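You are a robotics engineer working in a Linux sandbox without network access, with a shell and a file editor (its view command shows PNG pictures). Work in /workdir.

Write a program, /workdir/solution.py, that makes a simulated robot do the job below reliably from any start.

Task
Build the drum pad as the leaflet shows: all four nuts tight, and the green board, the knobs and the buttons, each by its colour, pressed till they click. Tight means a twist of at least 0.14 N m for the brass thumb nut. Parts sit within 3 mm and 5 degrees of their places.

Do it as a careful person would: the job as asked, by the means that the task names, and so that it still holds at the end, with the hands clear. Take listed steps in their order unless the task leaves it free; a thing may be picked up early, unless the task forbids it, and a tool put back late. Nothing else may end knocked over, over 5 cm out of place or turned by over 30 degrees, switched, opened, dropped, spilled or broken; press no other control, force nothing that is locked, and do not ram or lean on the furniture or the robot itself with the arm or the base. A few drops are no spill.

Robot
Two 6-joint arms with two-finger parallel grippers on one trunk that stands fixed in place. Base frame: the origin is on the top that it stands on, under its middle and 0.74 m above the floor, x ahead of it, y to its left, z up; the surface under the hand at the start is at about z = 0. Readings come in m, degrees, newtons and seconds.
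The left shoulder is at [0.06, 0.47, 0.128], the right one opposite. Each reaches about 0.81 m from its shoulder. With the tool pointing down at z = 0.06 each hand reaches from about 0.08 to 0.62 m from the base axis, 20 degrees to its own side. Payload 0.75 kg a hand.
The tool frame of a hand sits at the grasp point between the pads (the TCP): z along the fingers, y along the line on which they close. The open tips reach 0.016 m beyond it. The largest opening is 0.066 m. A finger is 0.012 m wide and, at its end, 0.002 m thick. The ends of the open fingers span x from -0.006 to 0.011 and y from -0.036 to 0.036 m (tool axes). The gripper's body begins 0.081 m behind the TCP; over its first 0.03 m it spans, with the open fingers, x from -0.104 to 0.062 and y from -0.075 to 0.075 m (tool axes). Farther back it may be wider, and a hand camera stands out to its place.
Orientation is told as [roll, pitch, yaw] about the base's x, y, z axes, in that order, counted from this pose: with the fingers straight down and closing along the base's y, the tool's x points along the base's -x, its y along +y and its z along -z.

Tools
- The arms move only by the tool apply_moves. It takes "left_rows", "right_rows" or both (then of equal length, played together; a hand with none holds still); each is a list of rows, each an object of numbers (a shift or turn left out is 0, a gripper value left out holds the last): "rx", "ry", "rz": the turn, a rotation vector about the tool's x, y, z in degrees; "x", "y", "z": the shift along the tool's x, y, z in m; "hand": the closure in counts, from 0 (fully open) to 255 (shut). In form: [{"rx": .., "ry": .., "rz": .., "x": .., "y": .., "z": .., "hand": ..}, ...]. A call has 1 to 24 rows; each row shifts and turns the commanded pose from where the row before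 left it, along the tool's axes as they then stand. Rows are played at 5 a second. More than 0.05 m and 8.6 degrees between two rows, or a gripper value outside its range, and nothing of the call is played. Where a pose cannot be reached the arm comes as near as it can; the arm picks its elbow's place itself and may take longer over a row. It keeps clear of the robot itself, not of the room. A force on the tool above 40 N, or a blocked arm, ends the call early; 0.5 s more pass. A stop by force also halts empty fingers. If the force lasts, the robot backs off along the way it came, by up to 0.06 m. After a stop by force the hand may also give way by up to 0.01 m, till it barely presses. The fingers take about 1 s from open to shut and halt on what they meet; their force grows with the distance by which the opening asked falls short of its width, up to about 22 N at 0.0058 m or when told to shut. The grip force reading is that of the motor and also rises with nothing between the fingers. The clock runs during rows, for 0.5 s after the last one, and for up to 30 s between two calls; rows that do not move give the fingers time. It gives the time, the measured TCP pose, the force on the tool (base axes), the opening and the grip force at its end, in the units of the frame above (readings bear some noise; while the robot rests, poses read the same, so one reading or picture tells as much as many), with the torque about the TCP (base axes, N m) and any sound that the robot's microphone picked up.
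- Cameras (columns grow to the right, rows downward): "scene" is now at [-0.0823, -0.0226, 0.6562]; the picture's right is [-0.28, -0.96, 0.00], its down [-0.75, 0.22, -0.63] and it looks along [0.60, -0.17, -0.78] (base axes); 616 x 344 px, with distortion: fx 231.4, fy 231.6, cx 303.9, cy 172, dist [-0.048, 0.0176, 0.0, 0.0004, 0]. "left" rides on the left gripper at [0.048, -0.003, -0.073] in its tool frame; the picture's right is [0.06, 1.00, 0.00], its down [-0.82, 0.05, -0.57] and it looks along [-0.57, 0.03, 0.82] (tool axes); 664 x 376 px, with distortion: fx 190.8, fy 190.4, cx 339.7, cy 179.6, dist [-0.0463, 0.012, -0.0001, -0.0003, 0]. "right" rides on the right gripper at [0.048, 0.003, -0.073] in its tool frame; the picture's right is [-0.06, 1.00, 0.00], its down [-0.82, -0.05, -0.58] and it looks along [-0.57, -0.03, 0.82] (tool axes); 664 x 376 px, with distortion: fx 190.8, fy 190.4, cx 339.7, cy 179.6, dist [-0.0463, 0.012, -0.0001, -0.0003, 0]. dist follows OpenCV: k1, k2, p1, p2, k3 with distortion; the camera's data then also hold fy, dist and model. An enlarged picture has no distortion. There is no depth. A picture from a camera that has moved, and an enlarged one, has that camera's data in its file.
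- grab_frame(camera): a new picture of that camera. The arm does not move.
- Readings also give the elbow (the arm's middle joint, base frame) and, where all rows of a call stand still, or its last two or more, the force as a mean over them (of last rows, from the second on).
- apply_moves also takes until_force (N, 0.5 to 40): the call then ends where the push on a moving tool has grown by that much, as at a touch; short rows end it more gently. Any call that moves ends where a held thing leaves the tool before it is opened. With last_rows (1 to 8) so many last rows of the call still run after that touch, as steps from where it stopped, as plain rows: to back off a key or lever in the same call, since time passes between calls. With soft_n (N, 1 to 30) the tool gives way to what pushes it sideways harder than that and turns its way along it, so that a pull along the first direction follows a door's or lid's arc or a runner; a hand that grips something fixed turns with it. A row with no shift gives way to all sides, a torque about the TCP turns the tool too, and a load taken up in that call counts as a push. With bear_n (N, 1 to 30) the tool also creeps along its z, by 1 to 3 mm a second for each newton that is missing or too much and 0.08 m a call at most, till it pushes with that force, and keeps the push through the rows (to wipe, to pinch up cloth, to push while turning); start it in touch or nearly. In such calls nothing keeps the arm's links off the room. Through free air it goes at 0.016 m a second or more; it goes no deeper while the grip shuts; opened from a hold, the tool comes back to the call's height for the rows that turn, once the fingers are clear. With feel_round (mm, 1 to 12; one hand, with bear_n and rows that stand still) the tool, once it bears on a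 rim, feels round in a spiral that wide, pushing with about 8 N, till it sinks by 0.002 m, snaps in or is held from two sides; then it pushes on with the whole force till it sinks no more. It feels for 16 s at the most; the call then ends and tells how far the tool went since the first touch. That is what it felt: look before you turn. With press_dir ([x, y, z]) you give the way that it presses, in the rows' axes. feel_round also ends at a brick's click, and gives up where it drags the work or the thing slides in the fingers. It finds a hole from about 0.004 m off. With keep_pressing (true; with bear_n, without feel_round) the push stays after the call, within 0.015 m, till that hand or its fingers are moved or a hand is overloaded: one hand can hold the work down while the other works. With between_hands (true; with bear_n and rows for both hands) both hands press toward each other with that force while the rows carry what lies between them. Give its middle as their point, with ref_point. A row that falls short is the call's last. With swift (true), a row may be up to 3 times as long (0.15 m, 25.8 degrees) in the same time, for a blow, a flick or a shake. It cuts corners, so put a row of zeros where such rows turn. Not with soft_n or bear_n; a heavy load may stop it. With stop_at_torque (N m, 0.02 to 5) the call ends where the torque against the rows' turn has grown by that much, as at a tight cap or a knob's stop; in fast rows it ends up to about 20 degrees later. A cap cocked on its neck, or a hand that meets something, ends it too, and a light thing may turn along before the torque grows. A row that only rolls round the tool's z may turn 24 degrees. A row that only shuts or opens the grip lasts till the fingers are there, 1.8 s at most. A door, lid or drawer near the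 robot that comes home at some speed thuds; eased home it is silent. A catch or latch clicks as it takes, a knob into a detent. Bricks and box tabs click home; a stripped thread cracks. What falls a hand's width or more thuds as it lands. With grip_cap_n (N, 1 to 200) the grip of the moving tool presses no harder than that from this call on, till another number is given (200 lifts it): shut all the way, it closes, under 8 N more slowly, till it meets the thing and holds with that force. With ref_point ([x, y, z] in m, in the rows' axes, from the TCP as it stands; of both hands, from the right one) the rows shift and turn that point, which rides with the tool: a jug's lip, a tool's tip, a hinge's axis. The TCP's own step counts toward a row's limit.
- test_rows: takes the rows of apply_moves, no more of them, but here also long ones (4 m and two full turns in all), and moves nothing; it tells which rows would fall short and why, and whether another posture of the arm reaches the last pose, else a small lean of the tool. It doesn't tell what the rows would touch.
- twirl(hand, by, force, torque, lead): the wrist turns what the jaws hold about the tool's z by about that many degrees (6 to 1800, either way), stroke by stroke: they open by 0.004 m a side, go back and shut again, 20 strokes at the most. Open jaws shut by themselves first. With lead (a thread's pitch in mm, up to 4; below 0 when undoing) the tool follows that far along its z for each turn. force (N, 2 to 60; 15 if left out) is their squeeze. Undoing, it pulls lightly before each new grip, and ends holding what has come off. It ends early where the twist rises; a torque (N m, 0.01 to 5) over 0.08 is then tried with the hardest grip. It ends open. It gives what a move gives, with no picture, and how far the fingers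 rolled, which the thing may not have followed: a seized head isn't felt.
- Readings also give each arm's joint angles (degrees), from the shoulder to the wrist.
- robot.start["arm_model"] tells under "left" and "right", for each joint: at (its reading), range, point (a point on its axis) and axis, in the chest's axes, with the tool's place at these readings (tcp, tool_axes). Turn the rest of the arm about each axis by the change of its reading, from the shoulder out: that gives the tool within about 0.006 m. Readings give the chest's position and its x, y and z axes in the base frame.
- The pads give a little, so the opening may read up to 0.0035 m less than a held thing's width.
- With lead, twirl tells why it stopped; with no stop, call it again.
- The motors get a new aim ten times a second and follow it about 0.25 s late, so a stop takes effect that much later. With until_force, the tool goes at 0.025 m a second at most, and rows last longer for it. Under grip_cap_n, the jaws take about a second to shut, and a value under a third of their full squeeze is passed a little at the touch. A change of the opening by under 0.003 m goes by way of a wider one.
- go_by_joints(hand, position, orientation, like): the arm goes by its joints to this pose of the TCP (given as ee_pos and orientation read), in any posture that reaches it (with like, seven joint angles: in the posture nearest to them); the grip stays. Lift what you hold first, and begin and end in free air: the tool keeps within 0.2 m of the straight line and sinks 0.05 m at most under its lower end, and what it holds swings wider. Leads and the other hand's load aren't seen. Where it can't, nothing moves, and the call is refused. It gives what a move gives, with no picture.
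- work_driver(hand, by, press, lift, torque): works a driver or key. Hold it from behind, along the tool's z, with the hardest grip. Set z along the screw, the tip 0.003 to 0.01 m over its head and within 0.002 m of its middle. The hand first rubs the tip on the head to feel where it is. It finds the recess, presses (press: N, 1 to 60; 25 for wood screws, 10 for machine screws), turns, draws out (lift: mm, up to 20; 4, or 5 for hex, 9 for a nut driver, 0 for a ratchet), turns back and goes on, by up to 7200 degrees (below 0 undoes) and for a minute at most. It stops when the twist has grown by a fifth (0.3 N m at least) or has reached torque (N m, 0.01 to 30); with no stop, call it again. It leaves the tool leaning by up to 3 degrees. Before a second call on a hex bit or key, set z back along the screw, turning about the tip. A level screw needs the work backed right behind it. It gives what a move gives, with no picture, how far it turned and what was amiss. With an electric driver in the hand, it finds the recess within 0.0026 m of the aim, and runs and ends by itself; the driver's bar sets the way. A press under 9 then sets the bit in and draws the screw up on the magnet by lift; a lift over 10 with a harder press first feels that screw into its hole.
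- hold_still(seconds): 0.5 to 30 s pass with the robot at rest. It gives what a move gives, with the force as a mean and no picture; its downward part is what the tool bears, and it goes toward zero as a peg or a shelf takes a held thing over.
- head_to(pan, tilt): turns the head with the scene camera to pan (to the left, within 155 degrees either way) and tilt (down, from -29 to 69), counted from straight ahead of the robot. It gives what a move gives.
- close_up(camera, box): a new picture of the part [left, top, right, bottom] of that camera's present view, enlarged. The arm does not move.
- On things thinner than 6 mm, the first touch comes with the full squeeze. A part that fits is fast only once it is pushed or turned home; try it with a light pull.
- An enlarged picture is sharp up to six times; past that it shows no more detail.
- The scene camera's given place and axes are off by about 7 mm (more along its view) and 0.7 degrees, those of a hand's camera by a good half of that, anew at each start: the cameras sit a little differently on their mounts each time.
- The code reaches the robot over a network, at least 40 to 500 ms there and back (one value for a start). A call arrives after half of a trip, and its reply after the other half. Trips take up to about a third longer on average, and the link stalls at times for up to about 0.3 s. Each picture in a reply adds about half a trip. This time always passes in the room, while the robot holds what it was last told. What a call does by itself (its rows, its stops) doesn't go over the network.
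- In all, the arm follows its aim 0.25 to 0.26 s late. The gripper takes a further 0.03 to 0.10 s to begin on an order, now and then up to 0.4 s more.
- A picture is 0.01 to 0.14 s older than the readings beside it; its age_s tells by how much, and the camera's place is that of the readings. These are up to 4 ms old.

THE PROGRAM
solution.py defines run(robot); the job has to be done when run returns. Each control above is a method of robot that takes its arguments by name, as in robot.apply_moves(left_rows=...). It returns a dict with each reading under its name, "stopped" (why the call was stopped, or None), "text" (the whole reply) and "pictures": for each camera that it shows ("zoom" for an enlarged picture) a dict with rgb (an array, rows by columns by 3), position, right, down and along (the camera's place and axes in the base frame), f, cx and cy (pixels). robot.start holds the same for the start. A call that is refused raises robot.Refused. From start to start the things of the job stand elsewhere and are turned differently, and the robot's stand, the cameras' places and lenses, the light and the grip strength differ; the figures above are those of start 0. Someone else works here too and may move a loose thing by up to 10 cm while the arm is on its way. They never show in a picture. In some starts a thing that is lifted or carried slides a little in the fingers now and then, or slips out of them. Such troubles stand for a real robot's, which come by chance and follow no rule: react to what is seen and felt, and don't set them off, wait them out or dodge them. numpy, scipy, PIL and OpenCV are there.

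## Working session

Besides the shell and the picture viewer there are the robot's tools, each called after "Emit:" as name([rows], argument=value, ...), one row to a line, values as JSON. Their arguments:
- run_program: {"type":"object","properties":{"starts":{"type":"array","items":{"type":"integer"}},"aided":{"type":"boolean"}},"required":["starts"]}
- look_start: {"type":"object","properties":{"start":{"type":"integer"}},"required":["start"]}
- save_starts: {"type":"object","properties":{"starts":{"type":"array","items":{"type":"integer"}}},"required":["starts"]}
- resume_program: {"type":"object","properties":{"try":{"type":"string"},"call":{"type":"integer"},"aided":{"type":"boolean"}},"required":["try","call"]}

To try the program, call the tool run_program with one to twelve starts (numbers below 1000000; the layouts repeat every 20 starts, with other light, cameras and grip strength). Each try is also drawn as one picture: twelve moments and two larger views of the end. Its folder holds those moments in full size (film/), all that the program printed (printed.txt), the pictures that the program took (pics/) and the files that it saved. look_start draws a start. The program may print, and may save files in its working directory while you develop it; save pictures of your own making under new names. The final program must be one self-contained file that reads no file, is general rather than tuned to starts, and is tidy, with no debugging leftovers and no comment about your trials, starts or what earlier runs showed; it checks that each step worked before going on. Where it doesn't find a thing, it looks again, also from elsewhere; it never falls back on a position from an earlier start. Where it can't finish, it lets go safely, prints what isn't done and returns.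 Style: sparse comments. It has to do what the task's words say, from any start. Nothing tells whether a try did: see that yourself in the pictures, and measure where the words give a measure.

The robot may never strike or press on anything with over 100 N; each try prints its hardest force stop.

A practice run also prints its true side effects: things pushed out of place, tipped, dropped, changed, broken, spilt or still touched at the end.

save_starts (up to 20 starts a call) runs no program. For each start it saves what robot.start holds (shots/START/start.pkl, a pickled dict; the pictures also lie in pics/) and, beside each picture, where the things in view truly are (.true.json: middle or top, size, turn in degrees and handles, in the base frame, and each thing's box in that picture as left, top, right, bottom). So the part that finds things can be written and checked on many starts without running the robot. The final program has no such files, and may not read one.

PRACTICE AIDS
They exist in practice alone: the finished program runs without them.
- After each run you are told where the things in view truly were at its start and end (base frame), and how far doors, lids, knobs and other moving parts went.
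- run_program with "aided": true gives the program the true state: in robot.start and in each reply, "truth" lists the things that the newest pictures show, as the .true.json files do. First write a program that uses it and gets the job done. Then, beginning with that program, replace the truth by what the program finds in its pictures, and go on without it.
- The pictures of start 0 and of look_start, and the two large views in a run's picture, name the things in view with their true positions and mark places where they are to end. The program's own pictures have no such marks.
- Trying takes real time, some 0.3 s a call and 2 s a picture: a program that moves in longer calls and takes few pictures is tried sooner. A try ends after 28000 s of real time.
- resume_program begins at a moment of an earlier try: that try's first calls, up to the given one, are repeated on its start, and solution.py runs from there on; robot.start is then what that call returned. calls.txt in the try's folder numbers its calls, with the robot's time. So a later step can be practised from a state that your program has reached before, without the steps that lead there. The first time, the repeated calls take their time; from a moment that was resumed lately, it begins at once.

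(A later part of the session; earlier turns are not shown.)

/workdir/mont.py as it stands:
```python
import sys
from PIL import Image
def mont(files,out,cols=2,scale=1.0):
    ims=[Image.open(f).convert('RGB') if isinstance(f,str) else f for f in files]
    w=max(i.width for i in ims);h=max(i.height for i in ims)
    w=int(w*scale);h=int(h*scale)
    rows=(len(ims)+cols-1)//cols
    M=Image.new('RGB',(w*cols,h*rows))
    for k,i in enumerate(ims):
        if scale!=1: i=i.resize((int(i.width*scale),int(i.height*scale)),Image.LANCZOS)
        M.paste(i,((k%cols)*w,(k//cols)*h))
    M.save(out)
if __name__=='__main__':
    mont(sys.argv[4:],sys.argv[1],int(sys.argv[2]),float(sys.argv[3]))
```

```bash
cd /workdir && cat src/g_arm.py exp/e2.py
```

```text
# ---------------------------------------------------------------- an arm

STIFFNESS = np.array([43.0, 265.0, 227.0, 78.0, 37.0, 10.4])
SAG = np.array([[0, 0, 0], [2.83, 1.83, 0.97], [0, 2.1, 0.15], [0, 0, 5.0], [0, 0, 2.0], [0, 0, 0]]) * DEG
WIDEST = 0.066
FINGER_BOX = [230, 110, 450, 235]
ERROR_SPREAD = np.r_[np.array([3, 1, 1, 3, 3, 3]) * DEG,
                     np.array([10, 10, 4]) * MM, np.full(3, DEG), np.full(3, 1.5 * MM), np.full(3, 0.3 * DEG)]


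def closure(width):
    return float(np.clip(255 * (1 - width / WIDEST), 0, 255))


class Arm:
    """One arm. q is its joint angles as read, command the pose that the rows have led to.

    error holds the offsets of the joints, of the arm's foot and of the hand, as learnt from pictures.
    """

    def __init__(self, robot, side, bench):
        self.robot, self.side, self.bench = robot, side, bench
        self.link = Linkage(robot.start, side)
        self.told_mount = inv(self.link.first_pose) @ Picture(robot.start["pictures"][side]).told
        self.mount = self.told_mount
        self.error, self.doubt, self.sightings = np.zeros(18), np.diag(ERROR_SPREAD ** 2), []
        self.way, self.bias = np.zeros(6), np.zeros(6)
        self.held, self.sounds = None, []
        self.random = np.random.default_rng(0)
        self.read(robot.start)
        self.lose_track()

    def read(self, reply):
        R = Rotation.from_euler("xyz", reply[self.side + "_orientation"], degrees=True).as_matrix() @ DOWN
        self.q = self.link.angles(frame(R, reply[self.side + "_ee_pos"]))
        self.width = reply[self.side + "_gripper_width"]
        self.force = np.array(reply[self.side + "_force"])
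        self.twist = -float(R[:, 2] @ reply[self.side + "_ft_torque"])

    def call(self, control, **arguments):
        reply = getattr(self.robot, control)(**arguments)
        self.read(reply)
        for row in reply["text"].splitlines():
            if row.startswith("heard:"):
                self.sounds += [sound.strip() for sound in row[6:].split(",")]
        return reply

    # Where the hand truly is.

    def foot(self):
        shoulder = frame(None, self.link.shoulder)
        return nudged(self.bench.base @ shoulder, self.error[6:12]) @ inv(shoulder)

    def true(self, q):
        return self.foot() @ self.link.pose(q + self.error[:6]) @ nudged(np.eye(4), self.error[12:])

    def solve(self, T):
        return self.link.angles(inv(self.foot()) @ T @ inv(nudged(np.eye(4), self.error[12:]))) - self.error[:6]

    def leeway(self, q):
        """How far the joints are from their limits."""
        return float(np.minimum(q - self.link.LOW, self.link.HIGH - q).min())

    @property
    def pose(self):
        return self.true(self.q)

    @property
    def shoulder(self):
        return apply(self.foot(), self.link.shoulder)

    def bearing(self, point):
        d = point - self.shoulder
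        return np.arctan2(d[1], d[0])

    def jacobian(self, q, point=(0, 0, 0)):
        return np.kron(np.eye(2), self.foot()[:3, :3]) @ self.link.jacobian(q + self.error[:6], point)

    def error_slopes(self, q):
        T = self.true(q)
        of_foot = np.eye(6)
        of_foot[:3, 3:] = np.cross(np.eye(3), T[:3, 3] - self.shoulder).T
        return np.hstack([self.jacobian(q), of_foot, np.kron(np.eye(2), T[:3, :3])])

    def learn(self, found):
        """Refits the error to all sightings, trusting those most that were made in a like posture."""
        self.sightings = (self.sightings + [(self.q, found)])[-50:]
        for _ in range(3 if len(self.sightings) < 8 else 2):
            H = np.diag(ERROR_SPREAD ** -2.0)
            b = -H @ self.error
            for q, seen in self.sightings:
                apart = min(1.0, 0.25 + norm(q - self.q) / (25 * DEG))
                W = seen.info @ np.linalg.inv(np.eye(6) + np.linalg.inv(spread(0.7 * apart, 0.15 * apart)) @ seen.info)
                J, r = self.error_slopes(q), offset(seen.pose, self.true(q))
                W = W if seen is found else W / (1 + r @ W @ r / 30)
                H, b = H + J.T @ W @ J, b + J.T @ W @ r
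            self.doubt = np.linalg.inv(H)
            self.error = self.error + self.doubt @ b

    # Pictures.

    def picture(self, box=None):
        if box is None:
            pic = Picture(self.robot.grab_frame(camera=self.side)["pictures"][self.side])
        else:
            pic = Picture(self.robot.close_up(camera=self.side, box=box)["pictures"]["zoom"])
        self.q = self.link.angles(pic.told @ inv(self.told_mount))
        pic.cam = self.pose @ self.mount
        mask = np.zeros((pic.h, pic.w), np.uint8)
        outline = np.array([(9.9, -0.6, 16), (16.5, 12.6, -14), (26, 150, -25), (-100, 150, -100),
                            (-40, 9, -95), (-12.1, 2.3, -14), (-2.3, -0.6, 16)]) * MM + EY * self.width / 2
        for s in (1, -1):
            cv2.fillPoly(mask, [np.int32(pic.project(apply(inv(self.mount), outline * [1, s, 1])).round())], 1)
        pic.hidden = mask > 0
        note_picture(pic, self)  #dbg
        return pic

    def zoom(self, point, radius):
        whole = Picture(self.robot.start["pictures"][self.side])
        return self.picture(whole.box_round(apply(inv(self.pose @ self.mount), point), radius))

    def find_fingers(self):
        """Measures how the camera sits on the hand."""
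        self.call("hold_still", seconds=0.5)
        told = self.link.pose(self.q)
        pic = self.picture(FINGER_BOX)
        self.told_mount, pic.hidden = inv(told) @ pic.told, None
        shape, prior = finger_shape(self.width), spread(3.5, 0.25)
        found = max((fit([(pic, np.eye(4))], shape, self.told_mount, prior, [30, 24, 16, 10, 6, 4, 2, 2], True,
                         shifted(self.told_mount, np.array([x, y, 0]) * MM)) for x in (-4, 1, 6) for y in (-4, 0, 4)),
                    key=lambda f: f.count)
        say("fingers", self.side, found.share, offset(found.pose, self.told_mount) / U6)  #dbg
        if found.share > 0.6:
            self.mount = found.pose
        return found.share > 0.6

    def look(self):
        """A whole picture, from which the arm also takes its bearings."""
        pic = self.picture()
        self.carry_along()
        T, J, shape = self.pose, self.error_slopes(self.q), self.bench.sight()
        doubt = J @ self.doubt @ J.T + np.linalg.inv(spread(1.0, 0.25))
        blur = pic.f[0] * np.sqrt(np.diag(doubt)[:3].max() / 0.15 ** 2 + np.diag(doubt)[3:].max())
        guesses, reaches = [T], [4, 3, 2, 1.5]
        if blur > 3:
            guesses += [nudged(T, d) for d in self.random.multivariate_normal(np.zeros(6), 1.5 * doubt, int(min(30 * blur ** 2, 5000)))]
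            guesses = [guesses[i] for i in likely_views(pic, shape, [G @ self.mount for G in guesses], 7 if blur > 6 else 2)]
            reaches = [10, 7, 5, 3, 2, 1.5]
        found = max((fit([(pic, self.mount)], shape, T, np.linalg.inv(4 * doubt), reaches, True, G) for G in guesses),
                    key=lambda f: f.count)
        pic.sure = found.share > 0.45 and found.count > (90 if blur > 6 else 25)
        say("look", self.side, blur, found.share, found.count, offset(found.pose, T) / U6, pic.sure)  #dbg
        if pic.sure:
            self.learn(found)
            pic.cam = self.pose @ self.mount
            self.carry_along()
        note_picture(pic, self, found)  #dbg
        return pic

    def carry_along(self):
        if self.held:
            self.held.pose = self.pose @ self.held.in_hand

    # Moving. Each joint rests anywhere within a band of friction round its command.

    def slack(self, q):
        """The middle and the half width of the band by which the command leads each joint."""
        T, axes, origins = self.link.chain(q)
        ends = np.array([origins[1], origins[2], origins[3], T[:3, 3]])
        levers = np.cross(axes[:, None], np.diff(ends, axis=0))[..., 2]
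        middle = (levers * SAG).sum(1)
        return middle, np.array([0.22, 0.16, 0.43, 0.08, 0.12, 0.16]) * DEG + np.abs(middle) * [0, 0.49, 0, 0, 0, 0]

    def lose_track(self):
        """After a move that the robot steered itself, the command is only roughly known."""
        self.command, self.tracked = self.link.pose(self.q + self.slack(self.q)[0]), False
        self.bias = np.zeros(6)

    def play(self, commands, width=None, rest=1, **options):
        """Leads the command through the given poses. Returns the last reply."""
        rows = []
        for T in commands:
            d, begin = offset(T, self.command), self.command
            pieces = int(max(norm(d[:3]) / 0.0495, norm(d[3:]) / (8.5 * DEG))) + 1
            for k in range(1, pieces + 1):
                goal = nudged(begin, d * k / pieces)
                step, self.command = inv(self.command) @ goal, goal
                numbers = np.r_[step[:3, 3], rotvec(step[:3, :3]) / DEG].round(6)
                rows.append(dict(zip(("x", "y", "z", "rx", "ry", "rz"), numbers.tolist())))
        rows += [{"x": 0.0} for _ in range(rest)]
        if width is not None:
            rows[0]["hand"] = closure(width)
        for k in range(0, len(rows), 24):
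            reply = self.call("apply_moves", **{self.side + "_rows": rows[k:k + 24]}, **options)
            if reply["stopped"] or "out of reach" in reply["text"]:
                say("STOPPED", reply["stopped"], extra(reply))  #dbg
                self.lose_track()
                break
        note_move(self, reply)  #dbg
        self.carry_along()
        return reply

    def follow(self, path, width=None, rest=1):
        """Takes the joints along a path, with the command ahead of them by what friction takes."""
        commands, last = [], self.q
        for q in path:
            self.way = np.where(np.abs(q - last) > 0.03 * DEG, np.sign(q - last), self.way)
            middle, half = self.slack(q)
            commands.append(self.link.pose(q + middle + half * self.way))
            last = q
        if self.play(commands, width, rest)["stopped"]:
            raise Trouble("the %s arm met something" % self.side)
        self.bias = last - self.q
        note_follow(self, last)  #dbg

    def slide(self, T, pace=0.012, width=None, rest=1):
        """Moves the hand in a straight line."""
        begin = self.pose
        d = offset(T, begin)
        n = int(max(norm(d[:3]) / pace, norm(d[3:]) / (6 * DEG))) + 1
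        path = [self.solve(nudged(begin, d * t)) for t in np.r_[0.1, 1:n + 1] / n]
        self.follow([q for q in path if self.leeway(q) > -3 * DEG] or [self.q], width, rest)

    def creep(self, goal, point=(0, 0, 0), pace=0.003, free=True):
        """Takes a point of the tool to a goal close by. Rows that only shift are followed most exactly."""
        middle, half = self.slack(self.q)
        J, q, command, commands = self.jacobian(self.q, point), self.q, self.command, []
        begin = apply(self.pose, point)
        n = int(norm(goal - begin) / pace) + 1
        for k in range(1, n + 1):
            told = self.link.angles(command)
            per_shift = np.linalg.inv(self.link.jacobian(told))[:, :3]
            lead, wanted = told - middle - self.bias - q, begin + (goal - begin) * k / n - apply(self.true(q), point)
            best = np.zeros(3)
            for size in np.array([10, 5, 2, 0.7, 0.2]) * MM:
                shifts = np.vstack([best, best + self.random.normal(0, size, (400, 3))])
                leads = lead + shifts @ per_shift.T
                miss = (leads - np.clip(leads, -half, half)) @ J[:3].T - wanted
                best = shifts[np.argmin(miss ** 2 @ [1, 1, 0.5] + 0.015 * MM * np.linalg.norm(shifts, axis=1))]
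            if self.leeway(self.link.angles(shifted(command, best))) < -4 * DEG:
                break
            command = shifted(command, best)
            aim = self.link.angles(command) - middle - self.bias
            q = np.clip(q, aim - half, aim + half)
            commands.append(command)
        if self.play(commands, rest=2)["stopped"]:
            raise Trouble("the %s arm met something" % self.side)
        if free:
            self.bias = self.bias + q - self.q
        say("  creep", (goal - begin) / MM, "miss", (apply(self.pose, point) - goal) / MM)  #dbg
        return apply(self.pose, point) - goal

    def settle(self, goal, point=(0, 0, 0), within=0.5 * MM, tries=4):
        for _ in range(tries):
            if norm((apply(self.pose, point) - goal) * [1, 1, 0.4]) < within:
                break
            self.creep(goal, point)

    def outline(self, width):
        points, berth = hand_points(width)
        if self.held:
            load = apply(self.held.in_hand, self.held.kind.corners)
            points, berth = np.vstack([points, load]), np.r_[berth, np.zeros(len(load))]
        return points, berth

    def clearance(self, poses, width, blocks):
        points, berth = self.outline(width)
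        poses = np.array(poses)
        X = points @ poses[:, :3, :3].transpose(0, 2, 1) + poses[:, None, :3, 3]
        return (distance(blocks, X) - berth).min(1)

    def route(self, q, width):
        """A path to q that arches over, or draws back from, what is in the way."""
        blocks = self.bench.obstacles(self.held)
        t = np.linspace(0, 1, 41)[:, None]
        straight, arch = self.q + (q - self.q) * (1 - np.cos(np.pi * t)) / 2, np.minimum(1.5 * np.sin(np.pi * t), 1)
        choices = []
        for up, back in ((0, 0), (3, 0), (6, 0), (10, 0), (6, 12), (16, 0), (12, 25), (24, 0), (24, 25)):
            path = straight + arch * np.array([0, -up - 0.6 * back, back, 0, up - 0.4 * back, 0]) * DEG
            path = np.clip(path, np.minimum(self.link.LOW, straight), np.maximum(self.link.HIGH, straight))
            poses = np.array([self.true(p) for p in path])
            room = self.clearance(poses, width, blocks)
            from_ends = [room[k] - MM + 0.3 * np.linalg.norm(poses[:, :2, 3] - poses[k, :2, 3], axis=1) for k in (0, -1)]
            lack = (np.minimum(np.minimum(*from_ends), 0.022) - room).max()
            choices.append((lack, path, poses))
            if lack <= 0:
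                break
        lack, path, poses = min(choices, key=lambda c: c[0])
        if lack > 0.015:
            raise Trouble("the %s arm has no clear way" % self.side)
        steps = [offset(B, A) for A, B in zip(poses, poses[1:])]
        gone = np.cumsum([0] + [max(norm(d[:3]) / 0.042, norm(d[3:]) / (7.8 * DEG), 1e-6) for d in steps])
        pace = np.r_[0.35, 0.7, np.ones(max(0, int(np.ceil(gone[-1] - 1.85)))), 0.6, 0.2]
        marks = np.cumsum(pace) / pace.sum() * gone[-1]
        return np.stack([np.interp(marks, gone, column) for column in path.T], 1)

    def regain_track(self):
        T = self.link.pose(np.maximum(self.q + self.slack(self.q)[0], self.link.LOW))
        angles = Rotation.from_matrix(T[:3, :3] @ DOWN).as_euler("xyz", degrees=True)
        try:
            self.call("go_by_joints", hand=self.side, position=T[:3, 3].tolist(), orientation=angles.tolist())
            self.command, self.tracked = T, True
        except self.robot.Refused as refusal:
            say("REFUSED", refusal)  #dbg
            self.lose_track()

    def travel(self, T, width=None):
        """Moves the hand through free air."""
        if not self.tracked:
            self.regain_track()
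        self.follow(self.route(self.solve(T), max(self.width, width or 0)), width)

    def over(self, point, lean=0.0, turn=0.0):
        """The tool pose at a point that leans outward and is turned from the arm's bearing by so much."""
        return frame(turn_z(self.bearing(point) + turn) @ turn_y(np.pi - lean), point)

    def park(self):
        outward = np.sign(self.link.shoulder[1])
        self.travel(self.over(apply(self.foot(), self.link.shoulder + [0.26, 0.07 * outward, 0.11])))

    def set_opening(self, width, **options):
        self.play([], width, 1, **options)

    def push(self, force, point=(0, 0, 0), pace=5.0, rest=1):
        """Bears on what the tool touches with so much more force, by the joints' springs."""
        begin = self.link.angles(self.command)
        change = self.jacobian(self.q, point)[:3].T @ force / STIFFNESS
        n = int(norm(force) / pace) + 1
        return self.play([self.link.pose(begin + change * k / n) for k in range(1, n + 1)], rest=rest)
def truth_part(kind,name,c,k=0):
    t=[t for t in TR if name in t['name']][k];R=turn_z((t['yaw']+90)*DEG)
    return Part(kind,frame(R,np.array(t['centre'])-c-R@kind.middle))
def tr(name,c):
    return [(np.array(t['centre'])-c)/MM for t in _D.truth if name in t['name']],[(t['yaw'],t['tilt']) for t in _D.truth if name in t['name']]
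def pick(arm,part,lean,pad=(3,0,12)):
    width,turn,point=part.kind.grips[0]
    def goal():
        p=apply(part.pose,point)
        if turn is None:return arm.over(p,lean*DEG)@frame(None,-np.array(pad)*MM)
        return min((part.pose@frame(turn_z((turn+a)*DEG)@turn_y(np.pi-lean*DEG),point)@frame(None,-np.array(pad)*MM) for a in(0,180)),key=lambda T:abs(arm.solve(T)[5]))
    arm.travel(shifted(goal(),EZ*.045),min(WIDEST,width+.03));w=arm.look();z=arm.zoom(part.middle,part.kind.radius*1.2)
    f=fit([(z,z.cam)],part.kind.shape,part.pose,spread((3,3,.7),(.5,.5,3)),[16,12,8,5]);f=fit([(z,z.cam)],part.kind.plain,part.pose,spread((3,3,.7),(.5,.5,3)),[4,3,2,2],guess=f.pose)
    say('located',part.kind.name,f.share,offset(f.pose,part.pose)/U6);part.pose=f.pose
    T=goal();arm.slide(shifted(T,EZ*.003),width=width+.012,rest=2);say('  slid',offset(arm.pose,T)/U6);arm.settle(T[:3,3],within=.8*MM,tries=2)
    arm.set_opening(0);part.in_hand=inv(arm.pose)@part.pose;arm.held=part;say('closed',arm.width/MM,offset(arm.pose,T)/U6)
    arm.slide(shifted(arm.pose,EZ*.04));feel(arm)
def feel(arm):
    part=arm.held;z=arm.zoom(part.middle,part.kind.radius*1.1);pr=spread((2,1.,2),(2,6,2))
    f=fit([(z,arm.mount)],part.kind.shape,part.in_hand,pr,[16,12,8,5]);f=fit([(z,arm.mount)],part.kind.plain,part.in_hand,pr,[4,3,2,2],guess=f.pose)
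    say('in hand',f.share,offset(f.pose,part.in_hand)/U6,apply(f.pose,part.kind.grips[0][2])/MM,arm.width/MM);part.in_hand=f.pose;arm.carry_along()
def put(arm,seat,entry,force):
    part=arm.held
    def goal(h):
        spins=np.arange(0,360,360/(part.kind.folds or 72))
        return shifted(min((seat@frame(turn_z(a*DEG))@inv(part.in_hand) for a in spins),key=lambda T:abs(arm.solve(T)[5])),EZ*h*MM)
    say('q',arm.solve(goal(entry+15))/DEG)
    arm.travel(goal(entry+15));arm.look();feel(arm)
    arm.slide(goal(entry+5),pace=.006,rest=2);say('  slid',offset(arm.pose,goal(entry+5))/U6)
    p=part.in_hand[:3,3];arm.settle(seat[:3,3]+EZ*(entry+1.5)*MM,p);arm.zoom(part.middle,part.kind.radius*1.1)
    for h in(entry-2,entry/2-1,-3):arm.creep(seat[:3,3]+EZ*h*MM,p,free=False);say('    at',(part.pose-seat)[:3,3]/MM,arm.force)
    for i in range(force//6):arm.push(-EZ*6,p);say('    push',(part.pose-seat)[:3,3]/MM,arm.force)
    if force:arm.push(EZ*force,p,12)
    feel(arm);say('  ends',(part.pose-seat)[:3,3]/MM,part.tilt/DEG)
def release(arm):
    part=arm.held;arm.set_opening(arm.width+.011);arm.held=None;arm.slide(shifted(arm.pose,EZ*.05));arm.zoom(part.middle,part.kind.radius*1.3)
def setup(robot):
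    global TR
    bench=Bench([Linkage(robot.start,s).shoulder for s in('left','right')])
    L,R=(Arm(robot,s,bench) for s in('left','right'))
    L.park();R.park()
    head=Head(robot,bench);head.find_kit()
    robot.grab_frame(camera='scene');TR=list(_D.truth)
    pl=[t for t in TR if t['name']=='top plate'][0]['centre'];c=np.array([pl[0],pl[1]-.232,0]);note('truth',TR,c)
    for A,s in((L,-1),(R,1)):
        A.travel(A.over(np.array([-.12,-.15*s,.17])),WIDEST);A.find_fingers()
        for p,lean,turn in(((-.03,-.03*s,.15),10,0),((-.05,-.1*s,.12),0,50*s),((0,0,.12),30,0),((-.02,-.1*s,.12),0,-50*s)):
            A.travel(A.over(np.array(p),lean*DEG,turn*DEG));A.look()
        if A is L:A.park()
    return bench,L,R,head,c
def run(robot):
    bench,L,R,head,c=setup(robot)
    jobs=[(R,BOARD,'encoder board',0,20,place(36,0,27.3),8,30),(R,SPEAKER,'speaker',0,20,place(-30,40,20.3),6,0),(R,BATTERY,'battery',0,15,place(-30,-38,20.3),7,0),(L,PLATE,'top plate',0,20,place(0,0,54.3),13,6),
      (R,BUTTONS['green'],'green arcade',0,20,place(-5,0,41.2),16,30),(R,KNOB,'knob',0,15,place(36,-52,58),12,30),(R,NUT,'thumb nut',3,0,place(-65,-85,62),4.3,6)]
    parts=[truth_part(j[1],j[2],c,j[3]) for j in jobs];bench.parts=parts
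    for (A,kind,name,k,lean,seat,entry,force),part in zip(jobs,parts):
        if A is L:R.park()
        pick(A,part,lean,(0,0,11) if kind is NUT else (3,0,12));put(A,seat,entry,force)
        if kind is NUT:
            for i in range(3):
                r=A.call('twirl',hand=A.side,by=720,force=15,torque=.18,lead=.8);say('twirl',(A.pose[:3,3]-seat[:3,3])/MM,A.q/DEG);A.lose_track();A.zoom(seat[:3,3],.03);say(tr(name,c))
        release(A);say('TRUTH',name,tr(name,c))
        if A is L:L.park();bench.landmarks=mat_shape()+Edges(blocks=case_outside().blocks)+PLATE.shape.at(seat)
```

```bash
cd /workdir && cat dev.py tmp/v.py tmp/parts.py; ls tmp shots
```

```text
import glob,json,pickle,sys,os
from PIL import Image
from mont import mont
for _f in sorted(glob.glob('/workdir/src/*.py')): exec(compile(open(_f).read(),_f,'exec'))
np.set_printoptions(precision=2,suppress=True,linewidth=200)
def loadpic(base):
    d=json.load(open(base+'.json'));d['rgb']=np.array(Image.open(base+'.png').convert('RGB'));return Picture(d)
def rect(P,cam,z,x0,x1,y0,y1,s=5,grid=10):
    xs=np.arange(x1,x0,-1/s);ys=np.arange(y1,y0,-1/s)
    X=np.stack(list(np.meshgrid(xs,ys,indexing='ij'))+[np.full((len(xs),len(ys)),z)],-1)*MM
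    im=sample(P.rgb,P.project(apply(inv(cam),X))).copy()
    im=(255*(im/255.)**.7).astype(np.uint8)
    for x in range(int(np.ceil(x0/grid))*grid,int(x1),grid):
        for y in range(int(np.ceil(y0/grid))*grid,int(y1),grid):
            cv2.circle(im,(int((y1-y)*s),int((x1-x)*s)),1,(255,0,255) if x and y else (0,255,0),-1)
        cv2.putText(im,str(x),(0,int((x1-x)*s)+4),0,.4,(255,255,0),1)
    for y in range(int(np.ceil(y0/grid))*grid,int(y1),grid): cv2.putText(im,str(y),(int((y1-y)*s)-10,10),0,.35,(255,255,0),1)
    return Image.fromarray(im)
def draw(pic,shape,T,s=2,im=None,col=(255,0,255)):
    im=cv2.resize(pic.rgb,None,fx=s,fy=s,interpolation=cv2.INTER_CUBIC) if im is None else np.array(im)
    X,uv,n,_,_,_=traced(pic,shape,T)
    for p in uv: cv2.circle(im,tuple(int(round(v*16)) for v in (p+.5)*s-.5),12,col,-1,cv2.LINE_AA,4)
    return Image.fromarray(im)
def label(im,t):
    a=np.array(im);cv2.putText(a,t,(4,16),0,.55,(0,0,0),3);cv2.putText(a,t,(4,16),0,.55,(255,255,0),1);return Image.fromarray(a)
def tune(build,x,sig,reaches,verbose=True):
    """build(x)-> list of (pic, shape in camera frame with fixed topology); x dict."""
    keys=list(sig);x0=np.array([x[k] for k in keys],float);S=np.array([sig[k] for k in keys],float)
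    for reach in reaches:
        base=build(x);G=[]
        for pic,sh in base:
            s2=Edges(sh.table.copy(),sh.blocks);s2.table[:,16]=np.arange(len(sh.table))
            X,uv,n,sl,tone,idx=traced(pic,s2,np.eye(4));idx=idx.astype(int)
            r,w=nearest_edges(pic,uv,n,tone,reach) if len(idx) else (np.zeros(0),)*2
            G.append((idx,sl,r,w*sh.table[idx,16]/(1+(r/(.4*reach))**2)**2))
        J=[]
        for k in keys:
            y=dict(x);y[k]+=1e-4
            J.append(np.concatenate([((b.table[g[0],:3]-a.table[g[0],:3])*g[1]).sum(1)/1e-4 for (_,a),(_,b),g in zip(base,build(y),G)]))
        J=np.array(J).T;r=np.concatenate([g[2] for g in G]);w=np.concatenate([g[3] for g in G])/(.4*reach)**2
        cur=np.array([x[k] for k in keys])
        d=np.linalg.solve(J.T@(J*w[:,None])+np.diag(1/S**2),J.T@(w*r)-(cur-x0)/S**2)
        for k,v in zip(keys,d):x[k]+=v
    if verbose:print('rms',round(np.sqrt((w*r*r).sum()/w.sum()),2),'in',round(float((w*(.4*reach)**2).mean()),2))
    return x
U6=np.r_[[MM]*3,[DEG]*3]
exec(open('/workdir/dbg.py').read())
def entries(run):
    f=open(f'/workdir/runs/{run}/log.pkl','rb');out=[]
    while True:
        try:out.append(pickle.load(f))
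        except Exception:return out
class Log:
    def __init__(s,run):
        s.run=run;s.E=entries(run);s.start=s.E[0][2]
        files=[f[:-4] for f in sorted(glob.glob(f'/workdir/runs/{run}/pics/*.png'),key=lambda f:int(os.path.basename(f).split('_')[0]))]
        ns=[e[0] for e in s.E if e[1]=='call' and e[2] in('grab_frame','close_up')]
        files=[f for f in files if not os.path.basename(f).startswith('000_')]
        s.files=dict(zip(ns,files[len(files)-len(ns):] if len(files)>len(ns) else files));s.meta={e[0]:e[2] for e in s.E if e[1]=='pic'}
        s.calls={e[0]:e[2:] for e in s.E if e[1]=='call'}
        pl=[t for t in s.start.get('truth') or [] if t['name']=='top plate']
        s.c=np.array([pl[0]['centre'][0],pl[0]['centre'][1]-.232,0]) if pl else None
    def pic(s,n):
        P=loadpic(s.files[n]);m=s.meta.get(n);P.n=n;P.run=s.run;P.truth=s.calls[n][2].get('truth');P.meta=m
        if m:
            P.cam=m['cam']
            if m['hidden'] is not None:P.hidden=cv2.imdecode(m['hidden'],0)>0
        return P
    def of(s,k):return [(e[0],)+e[2:] for e in s.E if e[1]==k]
def img(P,g=.8):return label(Image.fromarray((255*(P.rgb/255.)**g).astype(np.uint8)),str(getattr(P,'n','')))
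import sys;sys.path.insert(0,'/workdir')
from dev import *
L=Log(sys.argv[1]);cols=int(sys.argv[2]);sc=float(sys.argv[3]);ns=[]
for a in sys.argv[4:]:
    if '-' in a:
        lo,hi=map(int,a.rstrip('z').split('-'));ns+=[n for n in L.files if lo<=n<=hi and (not a.endswith('z') or L.calls[n][0]=='close_up')]
    else:ns.append(int(a))
mont([img(L.pic(n)) for n in ns if n in L.files],'/workdir/tmp/a.png',cols,sc)
import sys;sys.path.insert(0,'/workdir')
from dev import *
def partpics(pat='009_*'):
    out=[]
    for r in sorted(glob.glob('/workdir/runs/'+pat)):
        L=Log(os.path.basename(r))
        for n,t,p in L.of('part'):
            P=L.pic(n);c=L.of('truth')[0][2]
            now=[u for u in P.truth or [] if u['name']==t['name']]
            if not now:continue
            t=min(now,key=lambda u:norm(np.array(u['centre'])-c-p))
            if norm(np.array(t['centre'])-c-p)>.01:continue
            P.t=t;P.p=np.array(t['centre'])-c;out.append(P)
    return out
if __name__=='__main__':
    A=partpics('00[89]_*')
    S=[P for P in A if P.t['tilt']>8];S=[P for k,P in enumerate(S) if k+1==len(S) or norm(S[k+1].p-P.p)>.005]+[P for P in A if 'board' in P.t['name']][2:5]+[P for P in A if 'speaker' in P.t['name']][2:5]
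    mont([label(img(P),'     %s %s %s'%(P.run[4:],P.t['tilt'],P.t['foot_top_z'])) for P in S],'/workdir/tmp/a.png',4,.72)
shots:
0
1
10
11
12
13
14
15
16
17
18
19
2
3
4
5
6
7
8
9

tmp:
D.json
__pycache__
a.png
an.py
an2.py
an3.py
an4.py
arm.pkl
b.png
ba.py
col.py
fing.py
kin.py
l.py
leaf.py
model.py
parts.py
q.py
shapes.py
slack.py
studs.py
v.py
```

```bash
cd /workdir && cat runs/011_start14/say.txt; python3 tmp/v.py 011_start14 4 0.6 1-60z
```

```text
1 311 roll [-62.5 -85.5 81.8] lag 0.45 twist 0.087 20.80 12.60 [-1.8 -4.0 5.5]
2 311 [-65.0 -85.0 69.0] [-81.0]
3 314 roll [-62.0 -81.8 80.6] lag -0.37 twist -0.038 28.80 0.00 [-2.8 -3.8 0.3]
4 316 roll [-62.3 -84.2 80.7] lag 0.30 twist 0.092 20.40 25.80 [-3.2 -7.8 1.2]
5 316 [-65.0 -85.0 69.0] [-141.0]
6 318 roll [-62.6 -80.4 80.8] lag -0.30 twist -0.074 29.40 0.10 [-2.0 -4.9 -0.5]
7 320 roll [-62.5 -83.0 80.7] lag 0.02 twist 0.106 20.40 25.20 [-0.6 -1.8 1.6]
8 320 [-65.0 -85.0 69.0] [159.0]
9 324 roll [-65.4 -81.4 80.5] lag -0.18 twist -0.044 29.40 0.00 [-1.1 -4.0 -0.7]
10 325 roll [-64.8 -82.5 80.5] lag -0.20 twist -0.002 20.90 24.90 [-3.1 -6.5 0.2]
11 327 roll [-64.8 -82.4 80.5] lag 0.31 twist 0.088 20.90 24.70 [-0.4 -2.8 1.9]
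12 328 roll [-64.8 -82.4 80.4] lag 0.32 twist 0.068 20.90 24.90 [-0.5 -2.5 2.0]
13 330 roll [-64.7 -82.4 80.4] lag 0.24 twist 0.075 20.80 24.50 [-0.8 -1.7 1.4]
14 332 roll [-64.6 -82.3 80.4] lag 0.40 twist 0.057 20.80 24.70 [2.0 2.3 4.9]
15 333 roll [-64.5 -82.2 80.4] lag 0.20 twist 0.091 20.80 25.10 [1.6 1.6 4.1]
16 335 roll [-64.4 -82.2 80.4] lag 0.13 twist 0.098 20.80 25.50 [-2.9 -7.2 -0.5]
17 336 roll [-64.0 -82.2 80.3] lag 0.02 twist 0.077 20.80 25.00 [-2.5 -5.4 0.8]
21 342 look right 1.56 0.75 301.02 [-0.1 -0.8 -0.4 0.2 0.1 -0.1] True
23 346   creep [-0.4 -0.2 -2.8] miss [0.3 -0.1 0.5]
24 347    > apply_moves heard: snap
24 347   creep [-0.3 0.1 -4.5] miss [0.7 0.4 4.6]
25 349 push [0.8 0.8 2.5] [0.1 0.1 11.1]
26 350 push [0.7 0.8 2.4] [0.6 1.3 13.7]
27 351 push [0.7 0.7 2.3] [-2.3 -2.2 16.0]
28 353 push [0.7 0.8 2.2] [5.7 10.3 26.0]
29 354 push [-0.0 -0.1 2.0] [0.2 1.2 24.7]
33 358 [-4.0 1.0 56.0] [-20.0]
35 360 look right 1.54 0.75 279.82 [-0.8 -1.3 -0.2 0.1 -0.2 0.2] True
37 364   creep [0.9 -0.8 -4.4] miss [-1.1 0.4 1.3]
38 366   creep [1.1 -0.4 -1.3] miss [-0.3 -0.1 -0.7]
39 367   creep [0.3 0.1 -3.3] miss [0.1 0.3 3.2]
40 369 push [-0.2 0.2 1.1] [2.2 4.0 11.3]
41 370 push [-0.7 -0.3 0.9] [0.2 0.8 13.3]
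42 371 push [-1.0 -1.4 0.7] [1.8 2.4 17.5]
43 373 push [-1.6 -2.3 0.6] [2.1 2.3 22.9]
44 374 push [-1.6 -4.0 0.3] [2.6 2.8 27.9]
48 378 [36.0 -52.0 69.0] [-23.0]
```

View /workdir/tmp/a.png

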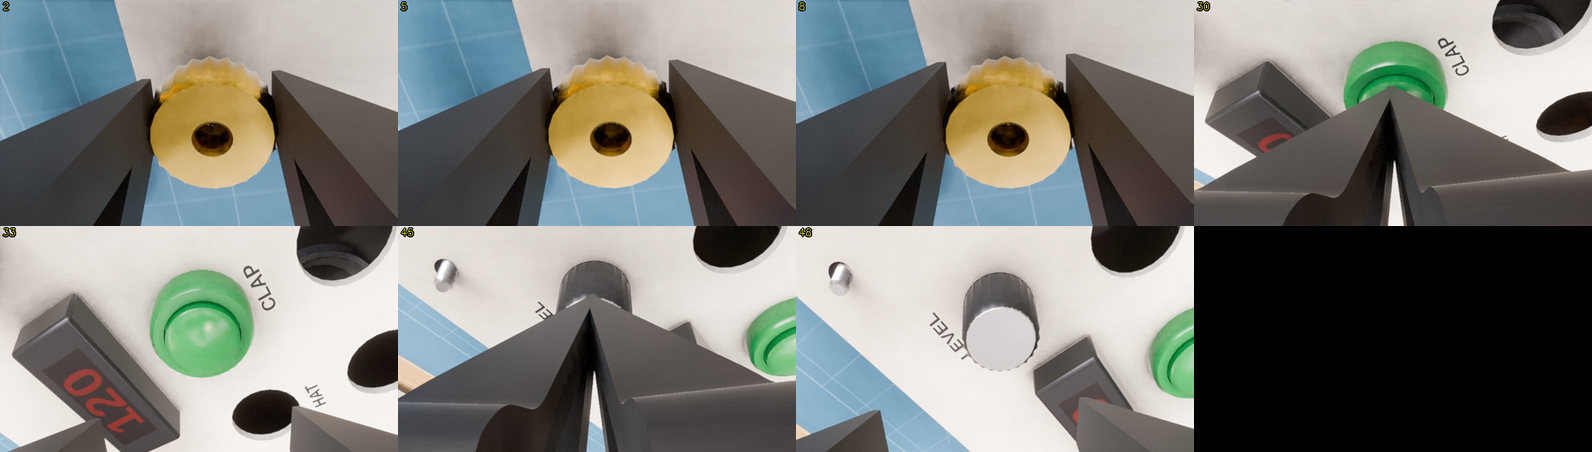

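```bash
cd /workdir && for s in 4 14; do echo == $s; awk '/located green/{p=1} /located nut/{p=0} p' runs/010_start$s/say.txt | cut -c1-170; done
```

```text
== 4
138 207 located green button 0.84 [0.0 0.6 0.1 -0.0 0.0 0.6]
139 210   slid [0.8 0.2 1.0 -0.1 -0.0 0.1]
140 211   creep [-0.8 -0.2 -1.0] miss [0.3 -0.3 0.1]
141 213 closed 27.60 [-0.5 0.0 0.1 -0.5 0.2 0.2]
143 215 in hand 0.76 [-1.0 0.3 0.1 0.3 -0.0 -0.2] [1.7 -0.1 12.2] 27.60
143 215 q [61.4 24.2 87.6 1.8 47.9 2.1]
145 218 look right 1.57 0.84 236.92 [0.6 0.3 -0.8 0.2 -0.1 0.1] True
146 218 in hand 0.71 [0.1 0.0 -0.0 -0.1 0.2 -0.1] [1.7 -0.1 12.2] 27.60
147 221   slid [1.5 0.5 -0.7 -0.2 0.0 0.4]
148 222   creep [-1.5 -0.3 -2.8] miss [1.1 -0.2 0.7]
149 224   creep [-1.1 0.2 -0.7] miss [-0.4 0.1 -0.4]
151 226   creep [0.7 0.9 -2.8] miss [-0.5 0.9 1.2]
151 226     at [-0.5 0.9 15.2] [0.7 -0.6 1.8]
152 227   creep [0.5 -0.9 -8.2] miss [-1.1 0.6 -0.7]
152 227     at [-1.1 0.6 6.3] [1.2 1.8 2.4]
153 229   creep [1.1 -0.6 -9.3] miss [-0.4 2.2 5.0]
153 229     at [-0.4 2.2 2.0] [1.1 2.2 6.4]
154 231     push [-0.5 2.3 1.9] [1.5 2.6 11.0]
155 232     push [-1.2 0.7 1.7] [1.6 1.7 12.5]
156 234     push [-1.3 0.6 1.5] [0.9 3.2 19.1]
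157 235    > apply_moves heard: snap
157 235     push [-1.3 0.5 1.4] [2.6 5.5 24.6]
158 236     push [-1.3 0.2 1.3] [4.2 7.5 28.6]
159 238    > apply_moves heard: pop
160 238 in hand 0.59 [-0.4 0.0 0.3 -0.3 -0.7 0.1] [1.6 -0.1 12.4] 27.60
160 238   ends [-0.9 0.8 1.7] 0.99
163 242 TRUTH green arcade ([array([-5., -1., 57.])], [(-9.0, 0)])
165 245 look right 1.61 0.86 126.05 [-2.4 1.3 -0.1 -0.2 -0.4 -0.3] True
166 245 located knob 0.67 [-0.5 0.8 0.2 0.1 -0.1 -0.1]
167 248   slid [-0.9 0.3 2.2 0.1 0.1 0.4]
168 249   creep [0.9 -0.3 -2.2] miss [1.4 0.2 0.4]
169 251   creep [-1.4 -0.2 -0.4] miss [1.1 -0.7 0.3]
170 252 closed 19.70 [1.0 -0.4 0.4 -0.7 0.5 -0.2]
172 254 in hand 0.66 [-0.8 -1.2 -0.6 0.7 0.2 -0.2] [2.5 -0.1 11.8] 19.70
172 254 q [53.3 23.4 87.5 2.4 54.3 1.7]
174 257 look right 1.56 0.85 196.27 [-0.7 0.6 -0.1 0.1 -0.3 0.0] True
175 257 in hand 0.59 [0.1 -0.0 -0.1 0.1 0.0 -0.0] [2.5 -0.1 11.7] 19.70
176 259   slid [0.9 0.0 -1.2 -0.1 0.1 -0.2]
177 261   creep [-0.8 0.0 -2.3] miss [0.4 -0.6 0.5]
178 262   creep [-0.4 0.6 -0.5] miss [0.1 0.5 -0.6]
179 264   creep [-0.1 -0.5 0.6] miss [-0.5 -0.1 -0.2]
180 265   creep [0.5 0.1 0.2] miss [-0.3 0.1 -0.1]
182 267   creep [0.3 0.8 -3.2] miss [0.3 1.4 1.2]
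182 267     at [0.3 1.4 11.2] [-1.4 -2.5 1.1]
183 269   creep [-0.3 -1.4 -6.2] miss [0.4 1.6 2.4]
183 269     at [0.4 1.6 7.4] [-2.7 -2.2 1.5]
184 271    > apply_moves heard: snap, pop
184 271   creep [-0.4 -1.6 -10.4] miss [0.2 1.6 5.8]
184 271     at [0.2 1.6 2.8] [-4.3 -3.8 6.9]
185 272     push [0.5 2.0 2.7] [-3.8 -2.0 13.0]
186 274     push [0.4 2.1 2.6] [-2.4 -2.9 15.9]
187 275     push [-0.1 1.9 1.6] [-1.8 -1.5 19.6]
188 276     push [-0.2 1.5 -0.2] [0.5 2.5 22.0]
189 278     push [-0.7 -0.3 -4.0] [1.1 1.9 25.5]
191 279 in hand 0.01 [-0.2 -0.0 -0.1 -0.0 0.5 0.0] [2.3 -0.1 11.7] 19.40
191 279   ends [-0.4 -0.8 -3.8] 1.76
194 283 TRUTH knob ([array([ 37., -52.,  69.]), array([   3., -245.,   18.])], [(-22.0, 0), (-90.0, 0)])
196 286 look right 1.79 0.62 47.06 [0.3 -0.4 -0.7 0.1 -0.1 0.1] True
== 14
138 203 located green button 0.84 [-0.5 1.2 -0.5 -0.1 -0.1 0.1]
139 206   slid [-0.9 -0.8 3.5 -0.0 -0.1 0.2]
140 208   creep [0.9 0.8 -3.5] miss [0.2 1.0 -0.5]
141 209   creep [-0.2 -1.0 0.5] miss [0.5 0.5 1.1]
142 210 closed 27.80 [1.0 0.3 1.3 -1.0 0.3 -0.0]
144 212 in hand 0.76 [-0.1 -0.8 0.3 0.2 -0.2 -0.0] [3.8 -0.0 13.3] 27.80
144 212 q [60.7 46.4 51.2 4.6 62.6 -2.3]
146 215 look right 1.58 0.84 250.96 [-1.1 0.1 -0.8 0.2 -0.1 -0.0] True
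147 215 in hand 0.76 [0.2 0.0 0.0 -0.0 0.3 -0.0] [3.9 -0.0 13.3] 27.80
148 218   slid [-0.4 0.1 0.3 -0.0 -0.1 -0.2]
149 219   creep [0.3 -0.0 -3.8] miss [-0.6 -0.8 0.4]
150 221   creep [0.6 0.8 -0.4] miss [0.7 1.2 -1.0]
151 222   creep [-0.7 -1.2 1.0] miss [-0.4 0.1 0.3]
153 224   creep [0.9 -0.4 -4.3] miss [-0.0 -0.4 -0.9]
153 224     at [-0.0 -0.4 13.1] [2.3 7.4 1.4]
154 226   creep [0.0 0.4 -6.1] miss [0.9 1.2 3.5]
154 226     at [0.9 1.2 10.5] [-1.2 -2.4 1.3]
155 228    > apply_moves heard: snap
155 228   creep [-0.9 -1.2 -13.5] miss [0.7 1.1 3.1]
155 228     at [0.7 1.1 0.1] [0.6 2.6 2.9]
156 229     push [0.5 1.0 -0.1] [-0.1 1.2 7.1]
157 231     push [0.2 0.0 -0.2] [2.4 3.7 12.1]
158 232     push [-0.4 -0.8 -0.7] [2.9 5.4 18.8]
159 233     push [-0.7 -1.3 -0.9] [3.1 5.5 21.7]
160 235     push [-0.8 -1.3 -1.0] [4.3 10.2 26.4]
161 236    > apply_moves heard: pop
162 236 in hand 0.58 [-1.0 -0.1 -0.5 0.2 -1.2 -0.1] [3.3 -0.0 12.7] 27.80
162 236   ends [-0.5 -0.1 0.4] 0.60
165 240 TRUTH green arcade ([array([-4., -1., 56.])], [(-20.0, 0)])
167 243 look right 1.59 0.86 168.53 [-1.9 1.2 -0.1 -0.3 -0.5 -0.4] True
168 243 located knob 0.72 [-0.7 1.3 -0.0 0.1 -0.1 -0.7]
169 246   slid [0.6 -1.5 3.3 -0.3 -0.1 -0.1]
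170 247   creep [-0.6 1.5 -3.3] miss [0.6 0.2 -0.3]
171 248 closed 20.00 [0.0 -0.4 -1.3 -0.3 0.0 -0.5]
173 250 in hand 0.76 [0.4 -0.3 -0.2 0.2 0.1 -0.1] [2.7 0.0 10.7] 20.00
173 250 q [54.8 44.1 54.6 3.3 65.7 1.6]
175 253 look right 1.57 0.84 199.56 [-0.6 -0.4 -0.3 0.1 -0.2 0.1] True
176 253 in hand 0.54 [-0.0 -0.1 0.3 0.2 0.2 -0.1] [2.6 -0.1 11.0] 20.00
177 256   slid [0.7 -1.5 -0.0 -0.1 0.1 -0.3]
178 257   creep [-0.7 1.5 -3.5] miss [-0.1 -1.0 -1.2]
179 258   creep [0.1 1.0 1.2] miss [0.9 0.6 2.2]
180 260   creep [-0.9 -0.6 -2.2] miss [0.7 0.1 0.7]
181 261   creep [-0.7 -0.1 -0.7] miss [-0.3 0.7 0.8]
183 263   creep [0.6 -1.0 -4.6] miss [-0.2 0.1 -0.4]
183 263     at [-0.2 0.1 9.6] [1.5 2.2 1.8]
184 265   creep [0.2 -0.1 -4.6] miss [-0.2 0.1 -0.1]
184 265     at [-0.2 0.1 4.9] [0.6 1.6 1.3]
185 266    > apply_moves heard: snap, pop
185 266   creep [0.2 -0.1 -7.9] miss [0.6 0.4 4.9]
185 266     at [0.6 0.4 1.9] [-5.2 -9.0 5.9]
186 268     push [0.7 0.5 1.9] [-3.4 -8.2 12.1]
187 269     push [0.7 0.7 0.2] [-0.3 -0.5 16.7]
188 270     push [0.2 0.5 -4.2] [-2.1 -3.0 16.4]
189 272     push [0.1 0.5 -4.3] [5.9 7.5 24.8]
190 273     push [-0.2 0.2 -4.5] [0.3 -0.2 26.3]
192 275 in hand 0.10 [-1.4 0.9 0.1 -0.0 0.7 0.0] [1.1 0.8 11.1] 19.40
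192 275   ends [-0.5 2.4 -3.2] 1.77
195 278 TRUTH knob ([array([ 36., -52.,  68.]), array([ -27., -219.,   18.])], [(-22.0, 0), (106.0, 0)])
197 282 look right 1.77 0.74 111.19 [0.8 -0.6 -0.5 0.0 -0.0 0.1] True
```

```bash
cd /workdir && awk '/located board/{p=1} /located speaker/{p=0} p' runs/010_start14/say.txt | cut -c1-170;  awk '/located nut/{p=1} p' runs/010_start14/say.txt | cut -c1-250; ls start0/pics runs/010_start14; cat runs/010_start14/printed.txt
```

```text
33 51 located board 0.85 [0.1 1.0 -0.0 0.0 -0.0 -0.5]
34 54   slid [0.5 -1.5 2.3 0.1 0.0 -0.1]
35 55   creep [-0.5 1.5 -2.3] miss [-0.5 0.4 -0.9]
36 56 closed 19.00 [-0.6 1.1 -0.6 0.2 0.1 -0.1]
38 58 in hand 0.79 [-0.0 0.5 0.2 -0.1 0.2 0.3] [3.7 -0.2 11.3] 19.00
38 58 q [53.9 54.4 44.1 16.2 64.1 -38.5]
40 62 look right 1.87 0.89 142.35 [0.1 -0.4 -0.1 0.0 -0.1 -0.0] True
41 62 in hand 0.80 [0.2 -0.1 -0.6 0.4 0.0 -0.0] [4.0 -0.2 10.7] 19.00
42 64   slid [1.7 -0.5 -0.9 -0.2 -0.2 -0.1]
43 66   creep [-1.8 0.6 -2.6] miss [0.4 -0.7 -0.6]
44 67   creep [-0.4 0.7 0.6] miss [-0.2 -0.6 -0.6]
45 69   creep [0.2 0.6 0.6] miss [0.0 0.2 0.3]
47 71   creep [0.6 -0.6 -4.0] miss [0.3 1.2 2.2]
47 71     at [0.3 1.2 8.2] [-3.3 -4.8 0.6]
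48 72   creep [-0.3 -1.2 -5.2] miss [0.2 0.5 1.5]
48 72     at [0.2 0.5 4.5] [4.6 5.5 1.3]
49 74    > apply_moves heard: snap
49 74   creep [-0.2 -0.5 -7.5] miss [0.7 -0.0 3.5]
49 74     at [0.7 -0.0 0.5] [-0.4 -0.2 3.6]
50 75     push [0.6 0.1 0.4] [1.4 2.0 8.6]
51 77     push [0.5 0.1 0.3] [2.4 4.0 14.5]
52 78     push [0.5 0.2 0.2] [8.1 7.7 18.4]
53 79     push [0.5 0.2 0.1] [5.3 6.2 21.7]
54 81     push [0.4 -0.3 -1.0] [3.5 6.7 24.7]
56 82 in hand 0.86 [-0.8 0.0 -0.7 0.1 0.5 0.0] [3.1 -0.2 10.0] 19.00
56 82   ends [-0.1 0.4 0.7] 0.18
59 86 TRUTH encoder board ([array([36.,  0., 49.])], [(90.0, 0)])
61 90 look right 2.17 0.91 28.98 [0.0 0.0 0.0 0.1 0.0 -0.0] True
198 282 located nut 0.62 [-0.5 0.0 -0.2 -0.1 0.0 -0.0]
199 284   slid [1.7 0.7 4.1 -0.0 0.2 -0.2]
200 286   creep [-1.7 -0.7 -4.1] miss [-0.3 -0.2 0.1]
201 287 closed 20.90 [-0.1 0.4 -0.2 -0.8 0.0 -0.1]
203 289 in hand 0.71 [0.4 0.1 0.9 0.2 0.0 0.0] [0.5 -0.0 11.7] 20.90
203 289 q [62.6 38.5 63.6 3.6 77.5 2.3]
205 292 look right 1.58 0.83 190.38 [-0.7 0.8 -0.7 -0.1 -0.2 0.0] True
206 292 in hand 0.69 [-0.4 0.0 0.4 -0.2 -0.7 -0.0] [0.3 -0.0 12.0] 20.90
207 294   slid [-0.3 0.2 0.4 -0.0 0.1 -0.3]
208 296   creep [0.3 -0.1 -3.9] miss [-0.3 -0.4 -0.6]
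209 297   creep [0.3 0.4 0.6] miss [-0.3 -0.6 -0.9]
210 299   creep [0.3 0.6 0.9] miss [0.8 0.7 0.2]
211 300   creep [-0.8 -0.7 -0.2] miss [0.1 -0.1 0.4]
213 302   creep [0.2 -0.5 -3.9] miss [0.4 0.4 1.5]
213 302     at [0.4 0.4 3.8] [1.9 4.8 1.5]
214 303   creep [-0.4 -0.4 -2.7] miss [0.3 0.1 1.1]
214 303     at [0.3 0.1 2.2] [1.6 3.6 1.3]
215 305   creep [-0.3 -0.1 -5.2] miss [-0.1 0.5 3.1]
215 305     at [-0.1 0.5 0.1] [-3.4 -6.6 4.8]
216 306     push [-0.1 0.6 0.0] [-2.6 -5.9 8.4]
218 307 in hand 0.65 [0.0 -0.1 0.1 0.3 -1.0 0.0] [0.5 -0.0 12.1] 20.90
218 307   ends [-0.5 0.9 0.1] 0.57
219 340    > twirl fingers rolled: 228.0 | strokes: 5 | stopped: the twist at the wrist rose to the torque asked for
219 340 twirl [2.3 0.3 20.5] [62.6 40.6 63.8 3.2 77.1 129.1]
220 340 ([array([-194.,  129.,    7.]), array([-129.,  -18.,   16.]), array([-202., -130.,    7.]), array([-65., -85.,  69.])], [(-96.0, 0), (-70.0, 0), (-4.0, 0), (150.0, 0)])
221 418    > twirl fingers rolled: 381.0 | strokes: 7
221 418 twirl [2.3 0.6 23.6] [62.8 40.9 62.7 2.9 78.4 146.7]
222 418 ([array([-194.,  129.,    7.]), array([-129.,  -18.,   16.]), array([-202., -130.,    7.]), array([-65., -85.,  68.])], [(-96.0, 0), (-70.0, 0), (-4.0, 0), (104.0, 0)])
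223 488    > twirl fingers rolled: 421.0 | strokes: 7
223 488 twirl [2.4 -0.2 19.9] [62.8 41.2 63.0 2.7 78.2 142.0]
224 488 ([array([-194.,  129.,    7.]), array([-129.,  -18.,   16.]), array([-202., -130.,    7.]), array([-65., -85.,  67.])], [(-96.0, 0), (-70.0, 0), (-4.0, 0), (28.0, 0)])
227 492 TRUTH thumb nut ([array([-194.,  129.,    7.]), array([-129.,  -18.,   16.]), array([-202., -130.,    7.]), array([-65., -85.,  67.])], [(-96.0, 0), (-70.0, 0), (-4.0, 0), (28.0, 0)])
runs/010_start14:
calls.txt
film
film.png
log.pkl
pics
printed.txt
say.txt
solution.py

start0/pics:
000_left.json
000_left.png
000_right.json
000_right.png
000_scene.json
000_scene.png
sim 492 real 815 cpu 6 calls 227
```

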